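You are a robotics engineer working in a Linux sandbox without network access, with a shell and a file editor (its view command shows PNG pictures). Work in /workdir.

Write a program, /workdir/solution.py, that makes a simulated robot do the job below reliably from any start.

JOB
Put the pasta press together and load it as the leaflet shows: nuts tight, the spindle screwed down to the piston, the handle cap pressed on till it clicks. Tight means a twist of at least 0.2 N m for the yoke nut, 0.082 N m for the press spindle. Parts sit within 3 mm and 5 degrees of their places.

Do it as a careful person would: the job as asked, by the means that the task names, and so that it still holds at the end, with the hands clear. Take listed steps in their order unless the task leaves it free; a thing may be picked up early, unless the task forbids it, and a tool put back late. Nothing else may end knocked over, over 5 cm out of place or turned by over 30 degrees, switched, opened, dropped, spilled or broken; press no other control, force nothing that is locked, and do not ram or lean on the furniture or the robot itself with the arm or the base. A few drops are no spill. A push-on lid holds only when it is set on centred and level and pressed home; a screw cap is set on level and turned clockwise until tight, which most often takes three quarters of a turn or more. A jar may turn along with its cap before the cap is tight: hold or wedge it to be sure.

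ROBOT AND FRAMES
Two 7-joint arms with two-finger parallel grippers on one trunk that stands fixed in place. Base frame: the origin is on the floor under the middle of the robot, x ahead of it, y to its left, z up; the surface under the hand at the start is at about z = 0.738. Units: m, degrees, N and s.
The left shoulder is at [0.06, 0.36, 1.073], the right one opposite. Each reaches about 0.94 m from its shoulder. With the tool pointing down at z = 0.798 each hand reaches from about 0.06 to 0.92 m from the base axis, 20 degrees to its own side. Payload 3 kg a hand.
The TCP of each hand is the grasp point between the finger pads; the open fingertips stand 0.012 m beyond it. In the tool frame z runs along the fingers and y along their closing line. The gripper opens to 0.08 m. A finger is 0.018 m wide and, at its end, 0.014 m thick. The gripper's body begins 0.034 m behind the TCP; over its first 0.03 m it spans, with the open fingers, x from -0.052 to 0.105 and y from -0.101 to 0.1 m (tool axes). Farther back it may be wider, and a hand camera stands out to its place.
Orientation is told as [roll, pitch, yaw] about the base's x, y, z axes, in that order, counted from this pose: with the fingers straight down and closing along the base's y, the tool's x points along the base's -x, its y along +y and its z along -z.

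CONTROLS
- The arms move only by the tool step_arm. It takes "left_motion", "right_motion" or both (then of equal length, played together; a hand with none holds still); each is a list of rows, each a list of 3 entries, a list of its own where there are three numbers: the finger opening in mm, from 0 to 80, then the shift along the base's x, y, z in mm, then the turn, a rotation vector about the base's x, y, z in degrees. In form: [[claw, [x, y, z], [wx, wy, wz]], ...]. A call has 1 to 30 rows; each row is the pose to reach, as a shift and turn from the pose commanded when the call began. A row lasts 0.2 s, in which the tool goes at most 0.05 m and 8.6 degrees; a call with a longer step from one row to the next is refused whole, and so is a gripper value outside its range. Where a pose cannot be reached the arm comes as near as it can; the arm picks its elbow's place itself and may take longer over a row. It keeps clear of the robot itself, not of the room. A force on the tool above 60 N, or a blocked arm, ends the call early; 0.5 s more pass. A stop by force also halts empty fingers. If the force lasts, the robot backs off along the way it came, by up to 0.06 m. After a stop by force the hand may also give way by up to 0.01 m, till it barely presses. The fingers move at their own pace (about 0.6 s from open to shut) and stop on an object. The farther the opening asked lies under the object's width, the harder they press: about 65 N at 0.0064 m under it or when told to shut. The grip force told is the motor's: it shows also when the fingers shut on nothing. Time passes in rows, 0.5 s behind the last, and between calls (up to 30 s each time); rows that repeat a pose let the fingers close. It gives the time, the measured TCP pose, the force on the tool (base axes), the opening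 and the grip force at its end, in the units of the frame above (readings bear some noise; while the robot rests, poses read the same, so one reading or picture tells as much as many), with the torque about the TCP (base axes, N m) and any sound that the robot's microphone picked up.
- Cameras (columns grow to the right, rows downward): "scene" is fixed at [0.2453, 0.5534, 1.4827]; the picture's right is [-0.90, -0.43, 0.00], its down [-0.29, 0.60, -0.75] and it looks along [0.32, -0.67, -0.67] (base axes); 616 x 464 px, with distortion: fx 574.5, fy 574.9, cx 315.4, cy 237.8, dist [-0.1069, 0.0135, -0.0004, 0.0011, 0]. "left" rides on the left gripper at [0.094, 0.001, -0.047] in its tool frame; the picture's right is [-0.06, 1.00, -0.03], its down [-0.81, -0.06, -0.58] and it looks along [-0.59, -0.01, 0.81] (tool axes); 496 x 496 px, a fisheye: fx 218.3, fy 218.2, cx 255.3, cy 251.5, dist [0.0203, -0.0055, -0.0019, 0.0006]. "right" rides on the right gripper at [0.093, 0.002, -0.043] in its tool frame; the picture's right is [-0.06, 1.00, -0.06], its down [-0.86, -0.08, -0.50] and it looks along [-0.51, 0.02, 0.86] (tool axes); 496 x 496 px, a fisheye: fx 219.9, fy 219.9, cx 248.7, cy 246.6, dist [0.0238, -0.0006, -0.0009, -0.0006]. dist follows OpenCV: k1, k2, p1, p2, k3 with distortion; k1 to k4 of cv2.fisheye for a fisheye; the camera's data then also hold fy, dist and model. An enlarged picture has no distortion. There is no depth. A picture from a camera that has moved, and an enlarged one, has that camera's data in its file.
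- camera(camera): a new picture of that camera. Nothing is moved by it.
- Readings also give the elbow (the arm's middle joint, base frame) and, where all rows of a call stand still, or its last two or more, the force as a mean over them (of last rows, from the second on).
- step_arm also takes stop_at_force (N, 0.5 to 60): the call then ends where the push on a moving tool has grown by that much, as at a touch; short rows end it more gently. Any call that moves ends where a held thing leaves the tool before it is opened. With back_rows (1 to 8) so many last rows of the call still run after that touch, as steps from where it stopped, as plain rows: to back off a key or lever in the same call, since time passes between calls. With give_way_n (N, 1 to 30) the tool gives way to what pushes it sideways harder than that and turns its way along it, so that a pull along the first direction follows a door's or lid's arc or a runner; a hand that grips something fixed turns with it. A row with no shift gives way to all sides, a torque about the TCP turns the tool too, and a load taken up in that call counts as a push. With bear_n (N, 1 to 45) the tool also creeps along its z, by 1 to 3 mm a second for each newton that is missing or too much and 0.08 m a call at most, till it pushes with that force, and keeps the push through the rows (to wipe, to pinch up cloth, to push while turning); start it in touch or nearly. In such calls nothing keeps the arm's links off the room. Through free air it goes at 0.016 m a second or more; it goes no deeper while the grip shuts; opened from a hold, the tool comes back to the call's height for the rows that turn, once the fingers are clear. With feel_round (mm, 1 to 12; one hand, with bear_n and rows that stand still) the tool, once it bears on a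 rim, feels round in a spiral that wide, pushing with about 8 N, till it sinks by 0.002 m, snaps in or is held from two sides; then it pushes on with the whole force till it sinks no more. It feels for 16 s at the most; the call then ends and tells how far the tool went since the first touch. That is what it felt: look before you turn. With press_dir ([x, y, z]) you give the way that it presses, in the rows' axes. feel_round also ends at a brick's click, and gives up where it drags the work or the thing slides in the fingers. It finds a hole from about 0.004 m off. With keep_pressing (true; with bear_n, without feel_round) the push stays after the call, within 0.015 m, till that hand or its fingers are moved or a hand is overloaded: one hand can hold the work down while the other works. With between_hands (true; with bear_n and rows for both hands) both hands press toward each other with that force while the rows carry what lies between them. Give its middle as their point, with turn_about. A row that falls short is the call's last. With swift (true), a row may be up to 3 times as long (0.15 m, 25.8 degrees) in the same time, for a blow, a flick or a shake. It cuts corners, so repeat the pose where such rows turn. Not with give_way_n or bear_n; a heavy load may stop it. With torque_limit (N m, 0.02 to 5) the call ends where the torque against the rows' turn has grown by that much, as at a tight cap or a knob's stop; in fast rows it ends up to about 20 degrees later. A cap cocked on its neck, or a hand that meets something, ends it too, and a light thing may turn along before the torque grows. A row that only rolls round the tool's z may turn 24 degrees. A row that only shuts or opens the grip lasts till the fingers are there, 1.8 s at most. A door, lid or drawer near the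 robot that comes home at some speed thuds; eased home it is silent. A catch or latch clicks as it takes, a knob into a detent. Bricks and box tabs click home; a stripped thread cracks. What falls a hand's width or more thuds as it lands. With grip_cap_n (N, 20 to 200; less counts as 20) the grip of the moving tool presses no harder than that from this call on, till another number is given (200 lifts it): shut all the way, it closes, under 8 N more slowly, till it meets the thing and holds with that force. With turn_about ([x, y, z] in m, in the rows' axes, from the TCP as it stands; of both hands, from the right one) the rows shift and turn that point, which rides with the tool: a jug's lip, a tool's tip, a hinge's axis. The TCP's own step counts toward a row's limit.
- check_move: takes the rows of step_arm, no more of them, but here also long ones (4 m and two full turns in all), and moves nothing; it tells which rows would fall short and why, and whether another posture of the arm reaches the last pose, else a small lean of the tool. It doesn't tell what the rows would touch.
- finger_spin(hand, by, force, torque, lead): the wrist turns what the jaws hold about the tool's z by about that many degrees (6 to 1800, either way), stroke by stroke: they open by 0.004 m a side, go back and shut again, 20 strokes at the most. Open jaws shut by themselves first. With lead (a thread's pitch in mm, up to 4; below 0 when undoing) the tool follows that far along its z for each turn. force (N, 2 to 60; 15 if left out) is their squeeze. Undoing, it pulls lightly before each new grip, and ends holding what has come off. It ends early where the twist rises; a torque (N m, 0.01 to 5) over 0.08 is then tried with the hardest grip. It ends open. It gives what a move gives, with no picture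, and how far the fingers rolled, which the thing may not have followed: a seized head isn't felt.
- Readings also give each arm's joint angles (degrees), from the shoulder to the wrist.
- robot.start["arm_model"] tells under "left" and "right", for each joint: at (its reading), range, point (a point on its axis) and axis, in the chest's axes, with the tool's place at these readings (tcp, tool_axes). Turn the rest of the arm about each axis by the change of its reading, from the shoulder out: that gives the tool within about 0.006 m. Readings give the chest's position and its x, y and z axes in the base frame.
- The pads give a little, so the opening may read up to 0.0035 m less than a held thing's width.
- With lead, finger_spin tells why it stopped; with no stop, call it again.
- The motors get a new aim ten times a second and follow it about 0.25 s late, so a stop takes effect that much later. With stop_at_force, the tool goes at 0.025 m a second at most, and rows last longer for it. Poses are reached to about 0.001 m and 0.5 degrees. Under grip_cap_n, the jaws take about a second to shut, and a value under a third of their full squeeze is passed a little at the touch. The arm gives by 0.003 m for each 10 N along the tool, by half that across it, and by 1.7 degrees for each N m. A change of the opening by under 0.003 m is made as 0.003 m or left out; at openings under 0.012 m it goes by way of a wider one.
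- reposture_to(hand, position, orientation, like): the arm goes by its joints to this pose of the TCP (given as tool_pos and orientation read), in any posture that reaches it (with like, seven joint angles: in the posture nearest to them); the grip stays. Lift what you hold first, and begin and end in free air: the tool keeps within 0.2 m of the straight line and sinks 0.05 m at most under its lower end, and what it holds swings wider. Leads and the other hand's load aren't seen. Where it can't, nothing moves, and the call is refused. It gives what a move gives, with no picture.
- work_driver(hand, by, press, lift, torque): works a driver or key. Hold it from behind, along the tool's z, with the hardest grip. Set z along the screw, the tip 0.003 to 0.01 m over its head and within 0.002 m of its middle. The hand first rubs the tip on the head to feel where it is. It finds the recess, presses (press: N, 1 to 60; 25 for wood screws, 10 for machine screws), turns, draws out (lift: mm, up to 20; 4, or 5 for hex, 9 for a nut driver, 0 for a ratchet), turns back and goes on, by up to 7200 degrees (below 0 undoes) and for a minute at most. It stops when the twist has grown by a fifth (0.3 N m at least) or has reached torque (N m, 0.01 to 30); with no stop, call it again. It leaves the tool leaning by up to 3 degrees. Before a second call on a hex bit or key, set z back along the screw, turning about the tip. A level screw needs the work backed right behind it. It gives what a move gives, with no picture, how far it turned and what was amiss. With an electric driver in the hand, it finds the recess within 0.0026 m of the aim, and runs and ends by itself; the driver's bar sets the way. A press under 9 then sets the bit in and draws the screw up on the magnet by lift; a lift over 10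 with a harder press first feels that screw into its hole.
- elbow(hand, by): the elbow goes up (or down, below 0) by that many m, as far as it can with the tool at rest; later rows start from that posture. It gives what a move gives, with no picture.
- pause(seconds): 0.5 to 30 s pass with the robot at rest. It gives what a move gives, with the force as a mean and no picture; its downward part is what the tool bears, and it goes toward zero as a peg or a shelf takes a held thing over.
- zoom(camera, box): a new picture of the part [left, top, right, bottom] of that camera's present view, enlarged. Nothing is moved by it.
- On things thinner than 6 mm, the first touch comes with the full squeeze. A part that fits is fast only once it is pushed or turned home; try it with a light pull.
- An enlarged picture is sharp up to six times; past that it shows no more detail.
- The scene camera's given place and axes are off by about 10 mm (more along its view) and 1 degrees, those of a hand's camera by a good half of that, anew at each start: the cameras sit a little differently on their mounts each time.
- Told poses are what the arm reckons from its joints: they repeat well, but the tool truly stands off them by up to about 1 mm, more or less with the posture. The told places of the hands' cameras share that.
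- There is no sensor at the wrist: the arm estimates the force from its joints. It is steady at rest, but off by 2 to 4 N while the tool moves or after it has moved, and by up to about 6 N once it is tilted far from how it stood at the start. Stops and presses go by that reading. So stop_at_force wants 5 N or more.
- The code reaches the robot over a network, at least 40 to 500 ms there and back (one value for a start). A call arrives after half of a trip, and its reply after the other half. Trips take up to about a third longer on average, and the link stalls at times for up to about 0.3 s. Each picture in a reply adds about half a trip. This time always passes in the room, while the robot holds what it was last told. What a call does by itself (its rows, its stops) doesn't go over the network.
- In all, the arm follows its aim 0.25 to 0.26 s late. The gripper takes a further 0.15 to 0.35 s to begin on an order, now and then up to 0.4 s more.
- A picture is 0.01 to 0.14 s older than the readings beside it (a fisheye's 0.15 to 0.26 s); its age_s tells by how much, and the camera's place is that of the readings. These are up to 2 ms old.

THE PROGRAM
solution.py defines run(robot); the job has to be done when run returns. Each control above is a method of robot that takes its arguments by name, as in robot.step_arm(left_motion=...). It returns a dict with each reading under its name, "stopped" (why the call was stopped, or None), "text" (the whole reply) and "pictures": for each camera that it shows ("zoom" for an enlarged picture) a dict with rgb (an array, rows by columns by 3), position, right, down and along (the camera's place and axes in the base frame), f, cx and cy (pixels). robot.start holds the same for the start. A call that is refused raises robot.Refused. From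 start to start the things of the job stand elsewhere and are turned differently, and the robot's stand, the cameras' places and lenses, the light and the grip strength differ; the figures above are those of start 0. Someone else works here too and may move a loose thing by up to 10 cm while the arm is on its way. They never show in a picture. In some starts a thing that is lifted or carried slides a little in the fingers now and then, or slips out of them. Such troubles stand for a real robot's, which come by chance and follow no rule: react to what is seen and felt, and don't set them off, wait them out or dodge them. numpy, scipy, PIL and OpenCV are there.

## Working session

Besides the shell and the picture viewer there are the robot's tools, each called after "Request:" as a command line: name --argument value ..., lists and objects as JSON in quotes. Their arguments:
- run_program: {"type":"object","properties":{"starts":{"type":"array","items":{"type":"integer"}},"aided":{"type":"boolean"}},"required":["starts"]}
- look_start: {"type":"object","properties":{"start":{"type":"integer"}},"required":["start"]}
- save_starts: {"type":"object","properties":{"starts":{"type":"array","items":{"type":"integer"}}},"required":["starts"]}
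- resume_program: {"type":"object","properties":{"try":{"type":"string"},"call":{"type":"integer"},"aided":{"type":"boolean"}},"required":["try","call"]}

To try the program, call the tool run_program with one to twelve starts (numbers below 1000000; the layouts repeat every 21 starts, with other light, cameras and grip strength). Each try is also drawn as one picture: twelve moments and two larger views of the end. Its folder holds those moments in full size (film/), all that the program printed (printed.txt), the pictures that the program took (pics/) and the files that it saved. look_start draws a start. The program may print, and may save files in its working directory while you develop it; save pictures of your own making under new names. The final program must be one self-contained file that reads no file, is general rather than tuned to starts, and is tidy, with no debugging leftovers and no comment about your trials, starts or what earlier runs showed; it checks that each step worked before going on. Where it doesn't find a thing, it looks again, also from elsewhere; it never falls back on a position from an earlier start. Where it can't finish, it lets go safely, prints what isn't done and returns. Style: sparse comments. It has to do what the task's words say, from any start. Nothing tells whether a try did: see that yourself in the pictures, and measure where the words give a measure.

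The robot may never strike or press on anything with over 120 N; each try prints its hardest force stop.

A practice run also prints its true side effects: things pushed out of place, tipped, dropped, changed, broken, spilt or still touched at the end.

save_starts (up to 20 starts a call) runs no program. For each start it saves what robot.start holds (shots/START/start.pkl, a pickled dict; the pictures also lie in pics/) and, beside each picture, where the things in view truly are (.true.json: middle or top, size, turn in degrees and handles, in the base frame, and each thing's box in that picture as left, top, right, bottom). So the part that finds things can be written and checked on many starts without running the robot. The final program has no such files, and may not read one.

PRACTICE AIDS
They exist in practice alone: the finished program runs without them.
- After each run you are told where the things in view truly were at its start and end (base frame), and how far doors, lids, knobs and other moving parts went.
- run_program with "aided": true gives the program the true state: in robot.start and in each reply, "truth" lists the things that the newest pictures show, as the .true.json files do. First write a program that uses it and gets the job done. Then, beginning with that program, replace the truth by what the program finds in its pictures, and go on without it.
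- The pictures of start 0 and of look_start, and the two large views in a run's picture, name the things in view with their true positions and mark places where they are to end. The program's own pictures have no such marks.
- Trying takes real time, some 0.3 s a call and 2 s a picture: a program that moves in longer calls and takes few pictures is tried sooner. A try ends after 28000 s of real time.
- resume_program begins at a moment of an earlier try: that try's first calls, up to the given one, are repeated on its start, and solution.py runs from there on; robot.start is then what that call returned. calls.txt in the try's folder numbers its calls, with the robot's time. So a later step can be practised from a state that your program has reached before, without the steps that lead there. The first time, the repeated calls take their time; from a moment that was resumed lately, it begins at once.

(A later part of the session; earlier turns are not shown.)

View /workdir/tmp/a.png

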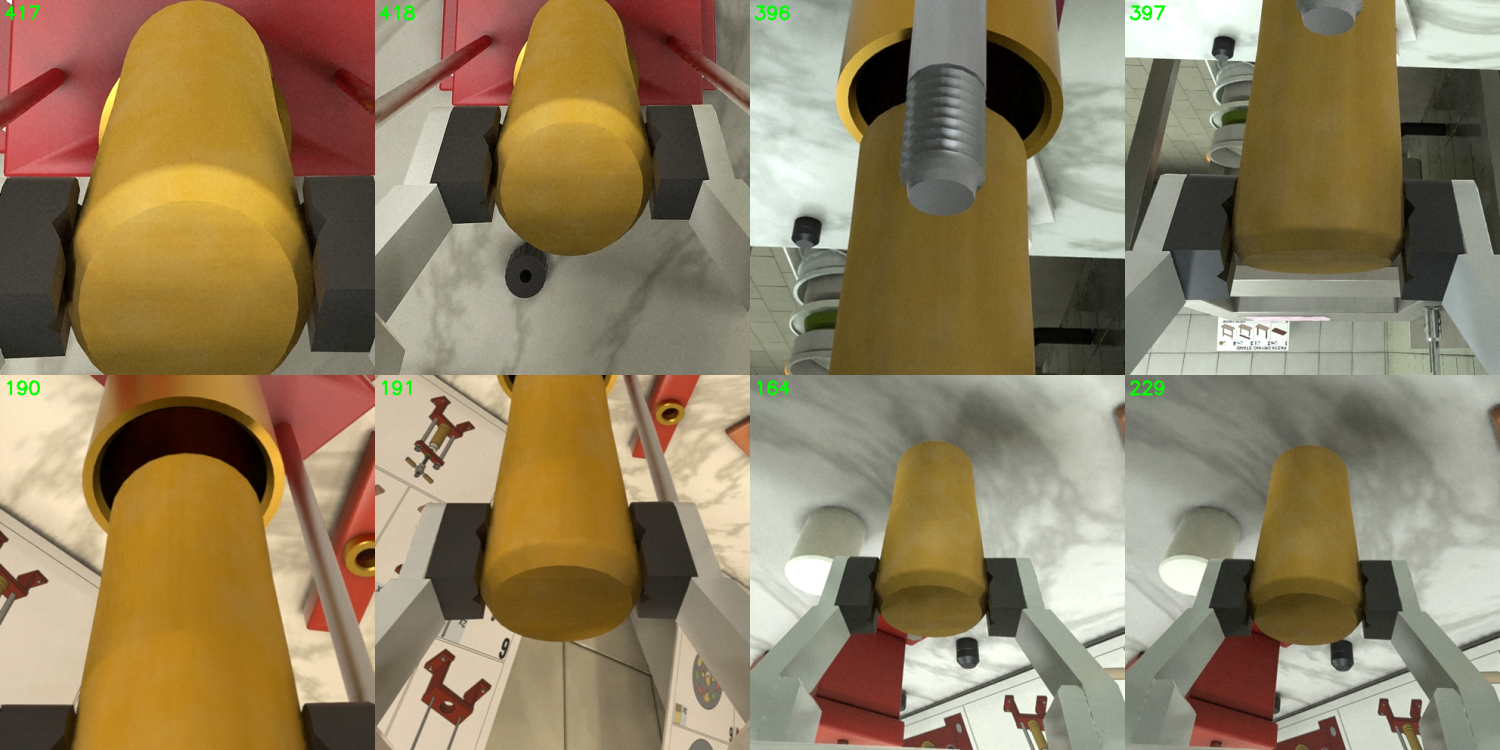

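```bash
cd /workdir && wc -l src/* && cat src/a_base.py src/b_arm.py
```

```text
  210 src/a_base.py
  215 src/b_arm.py
  253 src/c_shapes.py
  189 src/d_find.py
  150 src/e_body.py
  278 src/f_plan.py
  280 src/g_work.py
  337 src/h_job.py
 1912 total
"""Assembles and loads the pasta press, guided by the two hand cameras and by touch."""
import contextlib
import copy
import functools
import heapq
import itertools
from collections import namedtuple

import cv2
import numpy as np
from scipy import ndimage
from scipy.optimize import least_squares
from scipy.spatial.transform import Rotation

MM = 0.001
UP = np.array([0.0, 0.0, 1.0])
FINGERS_DOWN = np.diag([-1.0, 1.0, -1.0])


class Trouble(Exception):
    """A step did not work out."""


def first(items):
    return items[0]


def unit(v):
    return v / np.maximum(np.linalg.norm(v, axis=-1, keepdims=True), 1e-12)


def turn(rotvec):
    return Rotation.from_rotvec(np.asarray(rotvec, float), degrees=True).as_matrix()


def turn_of(matrix):
    return Rotation.from_matrix(matrix).as_rotvec(degrees=True)


def yawed(angle):
    return turn([0, 0, angle])


def heading(v):
    return float(np.degrees(np.arctan2(v[1], v[0])))


def wrap(angle, period=360.0):
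    return (angle + period / 2) % period - period / 2


def at_height(p, z):
    return np.array([p[0], p[1], z])


def apart(p, q):
    return float(np.hypot(p[0] - q[0], p[1] - q[1]))


# ---------------------------------------------------------------- pictures

class View:
    """A picture of a hand camera; mount corrects the told camera pose (shift, turn)."""

    def __init__(self, picture, mount):
        self.rgb = np.ascontiguousarray(picture['rgb'])
        self.told_pos = np.array(picture['position'], float)
        u, _, vt = np.linalg.svd(np.column_stack([picture[k] for k in ('right', 'down', 'along')]))
        self.told_axes = u @ vt
        self.focal = np.array([picture['f'], picture.get('fy') or picture['f']], float)
        self.centre = np.array([picture['cx'], picture['cy']], float) - 0.5
        self.fisheye = picture.get('model') == 'fisheye'
        if self.fisheye:
            self.lens = np.r_[np.asarray(picture['dist'], float)[::-1], 1.0]
        self.slopes = {}
        self.remount(mount)

    def remount(self, mount):
        self.pos = self.told_pos + self.told_axes @ mount[:3]
        self.axes = self.told_axes @ turn(mount[3:])

    def project(self, points):
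        p = (points - self.pos) @ self.axes
        if self.fisheye:
            r = np.maximum(np.hypot(p[..., 0], p[..., 1]), 1e-9)
            angle = np.minimum(np.arctan2(r, p[..., 2]), 1.5)
            gain = angle * np.polyval(self.lens, angle ** 2) / r
        else:
            gain = 1 / np.maximum(p[..., 2], 1e-4)
        return p[..., :2] * gain[..., None] * self.focal + self.centre

    def sees(self, points, past_fingers=True):
        """Whether points lie in the picture and clear of the hand's own outline."""
        px = self.project(points)
        size = np.array(self.rgb.shape[1::-1])
        inside = np.all((px > 2) & (px < size - 3), axis=-1)
        if self.fisheye:
            inside &= np.linalg.norm(px - self.centre, axis=-1) < 0.485 * size[0]
        p = (points - self.pos) @ self.axes
        inside &= p[..., 1] < 0.9 * p[..., 2]
        if past_fingers:
            inside &= (p[..., 1] < 0.25 * p[..., 2]) | (np.abs(p[..., 0]) < 0.28 * p[..., 2])
        return inside

    def sample(self, image, px):
        px = np.asarray(px, np.float32)
        return cv2.remap(image, px[..., 0], px[..., 1], cv2.INTER_LINEAR, borderMode=cv2.BORDER_REPLICATE)

    def gradient(self, sigma):
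        """Colour contrast across columns and across rows, as steps of log brightness."""
        if sigma not in self.slopes:
            image = blur(np.log(self.rgb.astype(np.float32) + 20), sigma)
            gain = 2.5 * np.hypot(sigma, 0.9) / 8
            self.slopes = {sigma: [cv2.Sobel(image, cv2.CV_32F, dx, 1 - dx, scale=gain) for dx in (1, 0)]}
        return self.slopes[sigma]


class Grid:
    """Level raster; rows run along x, columns along y."""

    def __init__(self, low, high, step):
        self.low, self.step = np.array(low[:2], float), step
        self.shape = tuple(np.ceil((np.array(high[:2]) - self.low) / step).astype(int))

    def points(self, z):
        return self.place(np.moveaxis(np.indices(self.shape), 0, -1), z)

    def place(self, cells, z):
        xy = self.low + np.asarray(cells) * self.step
        return np.concatenate([xy, np.broadcast_to(z, xy.shape[:-1])[..., None]], axis=-1)

    def cell(self, points):
        cells = np.rint((np.asarray(points)[..., :2] - self.low) / self.step).astype(int)
        cells = np.clip(cells, 0, np.array(self.shape) - 1)
        return cells[..., 0], cells[..., 1]


def blur(image, sigma):
    return cv2.GaussianBlur(image, (0, 0), sigma)


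def peak_offset(before, peak, after):
    return np.clip(0.5 * (before - after) / np.minimum(before - 2 * peak + after, -1e-9), -1, 1)


# ---------------------------------------------------------------- camera calibration

def table_matches(views, height, step, reach):
    """Pairs of table points that two views show with the same grain."""
    middle = np.mean([v.pos for v in views], axis=0)
    grid = Grid(middle - [0.27, 0.36, 0], middle + [0.33, 0.36, 0], step)
    points = grid.points(height)
    half, span = 11, int(np.ceil(reach / step))
    wide = half + span
    maps = []
    for view in views:
        grey = np.log(view.sample(view.rgb, view.project(points)).mean(axis=2, dtype=np.float32) + 10)
        grain = blur(grey, 0.9) - blur(grey, 4)
        plain = view.sees(points) & (unit(view.pos - points)[..., 2] > 0.6)
        if reach < 20 * MM:
            plain &= np.abs(grain) < 0.2
        maps.append((np.clip(grain, -0.06, 0.06), ndimage.minimum_filter(plain, 2 * half + 1)))
    matches = []
    for a, b in itertools.combinations(range(len(views)), 2):
        both = maps[a][1] & maps[b][1]
        cells = []
        for i, j in itertools.product(*(range(wide, n - wide, 2 * half) for n in grid.shape)):
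            if not both[i, j]:
                continue
            score = cv2.matchTemplate(maps[b][0][i - wide:i + wide + 1, j - wide:j + wide + 1],
                                      maps[a][0][i - half:i + half + 1, j - half:j + half + 1],
                                      cv2.TM_CCOEFF_NORMED)
            _, best, _, (v, u) = cv2.minMaxLoc(score)
            if best > 0.7 and 0 < u < 2 * span and 0 < v < 2 * span:
                cells.append([i, j, i + u - span + peak_offset(*score[u - 1:u + 2, v]),
                              j + v - span + peak_offset(*score[u, v - 1:v + 2])])
        if cells:
            cells = np.array(cells)
            rays = [(grid.place(c, height) - views[k].pos) @ views[k].axes
                    for k, c in ((a, cells[:, :2]), (b, cells[:, 2:]))]
            matches.append((a, b, *rays))
    return matches


def calibrate(views, height):
    """The camera's mount and the table's height at which all views agree on the table's grain."""
    def on_table(view, rays, z):
        d = rays @ view.axes.T
        return view.pos[:2] + d[:, :2] * ((z - view.pos[2]) / d[:, 2:])

    def apply(x):
        mount = np.r_[x[:3] * MM, x[3:6] / 10]
        for view in views:
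            view.remount(mount)
        return mount, height + x[6] * MM

    def misfit(x, matches):
        _, z = apply(x)
        gaps = [on_table(views[a], p, z) - on_table(views[b], q, z) for a, b, p, q in matches]
        nearer = np.mean([v.told_pos[2] - height for v in views]) / np.mean([v.pos[2] - z for v in views])
        return np.r_[np.concatenate(gaps).ravel() * nearer / MM, x / 30]

    x = np.zeros(7)
    for step, reach, scale in ((3, 48, 2.0), (2, 10, 0.7), (1.3, 4, 0.4)):
        matches = table_matches(views, apply(x)[1], step * MM, reach * MM)
        if sum(len(m[2]) for m in matches) < 40:
            raise Trouble('the hand camera sees too little of the table')
        for soft in (4 * scale, scale):
            x = least_squares(misfit, x, loss='cauchy', f_scale=soft, args=(matches,), xtol=1e-4).x
    return apply(x)


# ---------------------------------------------------------------- arms

def attitude(yaw, lean=(0, 0, 0)):
    """Tool axes: fingers down, turned by yaw, then leant by a level rotation vector."""
    return turn(lean) @ yawed(yaw) @ FINGERS_DOWN


def lean_of(axes):
    axis = np.cross(-UP, axes[:, 2])
    return unit(axis) * np.degrees(np.arctan2(np.linalg.norm(axis), -axes[2, 2]))


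def yaw_of(axes):
    return heading(-(turn(-lean_of(axes)) @ axes)[:, 0])


class Arm:
    """One arm with its gripper and camera; pos and axes follow the commanded pose."""

    def __init__(self, robot, readings, side):
        self.robot, self.readings, self.side = robot, readings, side
        self.sign = 1 if side == 'left' else -1
        self.model = {k: np.array(v, float) for k, v in robot.start['arm_model'][side].items()}
        self.shoulder = self.model['point'][0] + readings['chest position']
        self.pos, self.axes = self.measured()
        self.settled, self.resting = 1, True
        self.claw, self.heard = 80 * MM, ''
        self.mount = np.zeros(6)
        self.lens = View(robot.start['pictures'][side], self.mount)
        self.bracket = (self.lens.told_pos - self.pos) @ self.axes, self.axes.T @ self.lens.told_axes

    def read(self, name):
        return np.array(self.readings[f'{self.side}_{name}'], float)

    def measured(self):
        spin = Rotation.from_euler('xyz', self.read('orientation'), degrees=True).as_matrix()
        return self.read('tool_pos'), spin @ FINGERS_DOWN

    def call(self, control, **arguments):
        reply = getattr(self.robot, control)(**arguments)
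        self.readings.update({k: v for k, v in reply.items() if k != 'pictures'})
        self.heard += str(reply.get('heard') or '')
        return reply

    def trust_readings(self, share=1.0):
        pos, axes = self.measured()
        pos = pos - self.give()
        self.pos = self.pos + share * (pos - self.pos)
        self.axes = turn(share * turn_of(axes @ self.axes.T)) @ self.axes
        if share == 1.0:
            self.settled = 1

    def give(self):
        force = self.read('contact_force')
        if np.linalg.norm(force) < 4:
            return np.zeros(3)
        return 0.15 * MM * (force + self.axes[:, 2] * (force @ self.axes[:, 2]))

    def play(self, poses, free=True, **options):
        """Runs (position, axes) rows; free tells that the hand ends up touching nothing."""
        rows = [[self.claw / MM, ((p - self.pos) / MM).tolist(), turn_of(a @ self.axes.T).tolist()] for p, a in poses]
        reply = self.call('step_arm', **{f'{self.side}_motion': rows}, **options)
        self.pos, self.axes = poses[-1]
        self.resting = False
        astray = np.linalg.norm(self.measured()[0] - self.give() - self.pos) > 3 * MM
        if reply['stopped'] or astray or {'bear_n', 'give_way_n'} & set(options):
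            self.trust_readings()
        elif free:
            self.settled = min(self.settled + 1, 6)
            self.trust_readings(1 / self.settled)
        return reply

    def wrist_angle(self, pos, axes):
        """About what the last joint reads in this pose with the elbow up."""
        return wrap(self.sign * (yaw_of(axes) - heading(pos - self.shoulder)) + 45) - 45

    def path(self, start, goal, stride=45 * MM):
        """Rows from one pose to another, turning the way round that the wrist allows."""
        yaws = [heading(p - self.shoulder) + self.sign * self.wrist_angle(p, a) for p, a in (start, goal)]
        leans = [lean_of(a) for _, a in (start, goal)]
        angle = np.hypot(yaws[1] - yaws[0], 1.3 * np.linalg.norm(leans[1] - leans[0]))
        count = max(1, int(np.ceil(max(np.linalg.norm(goal[0] - start[0]) / stride, angle / 7.8))))
        pace = np.r_[0.3, 0.7, np.ones(count - 2), 0.7, 0.3] if count > 1 and stride > 5 * MM else np.ones(count)
        return [(start[0] + (goal[0] - start[0]) * t,
                 attitude(yaws[0] + (yaws[1] - yaws[0]) * t, leans[0] + (leans[1] - leans[0]) * t))
                for t in np.cumsum(pace) / count]

    def move(self, pos, axes=None, stride=45 * MM, rest=0, **options):
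        rows = self.path((self.pos, self.axes), (np.array(pos, float), self.axes if axes is None else axes), stride)
        return self.follow(rows + rows[-1:] * rest, **options)

    def follow(self, rows, **options):
        for first in range(0, len(rows), 22):
            reply = self.play(rows[first:first + 22], **options)
            if reply['stopped']:
                break
        return reply

    def pose_at(self, joints):
        pos, axes = self.model['tcp'], np.eye(3)
        for point, axis, angle in list(zip(self.model['point'], self.model['axis'], joints - self.model['at']))[::-1]:
            spin = turn(axis * angle)
            pos, axes = point + spin @ (pos - point), spin @ axes
        return pos, axes

    def raise_elbow(self):
        """Brings the elbow straight up, as the clearances are reckoned, with the tool nearly at rest."""
        def misfit(joints, swivel):
            pos, axes = self.pose_at(joints)
            return np.r_[(pos - here[0]) / MM, 5 * turn_of(axes @ here[1].T), joints[2] - swivel]

        orientation = Rotation.from_matrix(self.axes @ FINGERS_DOWN).as_euler('xyz', degrees=True)
        joints = self.read('joint angles')
        here = self.pose_at(joints)
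        for swivel in np.linspace(joints[2], 0, int((abs(joints[2]) + 45) / 25))[1:]:
            joints = least_squares(misfit, joints, args=(swivel,)).x
            with contextlib.suppress(self.robot.Refused):
                self.call('reposture_to', hand=self.side, position=self.pos.tolist(), orientation=orientation.tolist(),
                          like=joints.tolist())
                self.settled, self.resting = 3, False

    def set_claw(self, opening, rows=1, **options):
        self.claw = float(np.clip(opening, 0, 80 * MM))
        self.play([(self.pos, self.axes)] * rows, free=False, **options)
        return float(self.read('opening'))

    def squeeze(self):
        """The grip force as a mean of several readings."""
        forces = [self.read('grip_force')]
        for _ in range(3):
            self.call('pause', seconds=0.5)
            forces.append(self.read('grip_force'))
        return float(np.mean(forces))

    def pinch_softly(self, width):
        """Feels for an opening that holds a soft thing; much under its width the jaws would crush it."""
        aim = width - 1.5 * MM
        for attempt in range(24):
            self.set_claw(aim + 4.5 * MM, rows=2)
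            opening = self.set_claw(aim, rows=4)
            force = self.squeeze()
            if force > 3.1 - 0.1 * max(0, attempt - 10):
                break
            if opening > aim - 0.2 * MM:
                aim -= np.clip(0.7 * (2.0 - force), -0.5, 0.9) * MM
        self.claw = min(aim, opening + 1.0 * MM)
        return opening

    def nudge(self, step):
        return self.move(self.pos + step, stride=2 * MM, rest=2, free=False)

    def press(self, depth, limit, till_click=False):
        """Presses down by depth, or as far as the limit of force allows, and takes the force off again."""
        start, asked = self.measured()[0], np.zeros(3)
        for _ in range(30):
            short, force = depth - (start - self.measured()[0])[2], self.read('contact_force')
            if short < 0.4 * MM or force[2] > limit or (till_click and self.clicked()):
                break
            step = at_height(0.15 * MM * force * (np.abs(force) > 2), -min(short, (5 if force[2] < limit - 12 else 2) * MM))
            asked += step
            if self.nudge(step)['stopped']:
                break
        slack = self.measured()[0] - start - asked
        if self.read('contact_force')[2] > 3:
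            self.move(self.pos + slack, stride=4 * MM, rest=3, free=False)
        self.trust_readings()

    def clicked(self):
        return 'snap' in self.heard or 'click' in self.heard

    def spin(self, angle, lead, torque):
        """Turns what lies between the fingers, and tells whether the twist rose to the torque."""
        reply = self.call('finger_spin', hand=self.side, by=angle, force=25, lead=lead, torque=torque)
        self.claw, self.resting = float(self.read('opening')), False
        self.trust_readings()
        return 'torque asked' in str(reply['stopped'])

    def camera_at(self, pos, axes):
        self.lens.told_pos, self.lens.told_axes = pos + axes @ self.bracket[0], axes @ self.bracket[1]
        self.lens.remount(self.mount)
        return self.lens

    def come_to_rest(self):
        for _ in range(4):
            if self.resting:
                break
            pos, axes = self.measured()
            self.call('pause', seconds=0.5)
            self.resting = (np.linalg.norm(self.measured()[0] - pos) < 0.2 * MM
                            and np.linalg.norm(turn_of(self.measured()[1] @ axes.T)) < 0.12)

    def enlarge(self, low, high):
        self.come_to_rest()
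        box = np.r_[np.maximum(low, 0), np.minimum(high, self.lens.rgb.shape[1::-1])]
        reply = self.call('zoom', camera=self.side, box=[int(round(v)) for v in box])
        return View(reply['pictures']['zoom'], self.mount)

    def overview(self):
        """A wide picture of what lies under and ahead of the hand."""
        lens = self.camera_at(*self.measured())
        middle = lens.project(lens.pos + lens.axes[:, 2] - UP)
        middle[1] = max(middle[1], lens.centre[1] - 0.3 * lens.focal[1])
        return self.enlarge(middle - 0.6 * lens.focal, middle + 0.6 * lens.focal)

    def zoom(self, centre, radius):
        """An enlarged picture of a ball round a point."""
        lens = self.camera_at(*self.measured())
        sight = unit(centre - lens.pos)
        across = unit(np.cross(lens.axes[:, 1], sight))
        px = lens.project(centre + radius * np.array([across, -across, np.cross(sight, across), np.cross(across, sight)]))
        middle = np.clip((px.min(axis=0) + px.max(axis=0)) / 2, 30, np.array(lens.rgb.shape[1::-1]) - 30)
        half = np.clip(np.ptp(px, axis=0) / 2, 28, 130)
        return self.enlarge(middle - half, middle + half)
```

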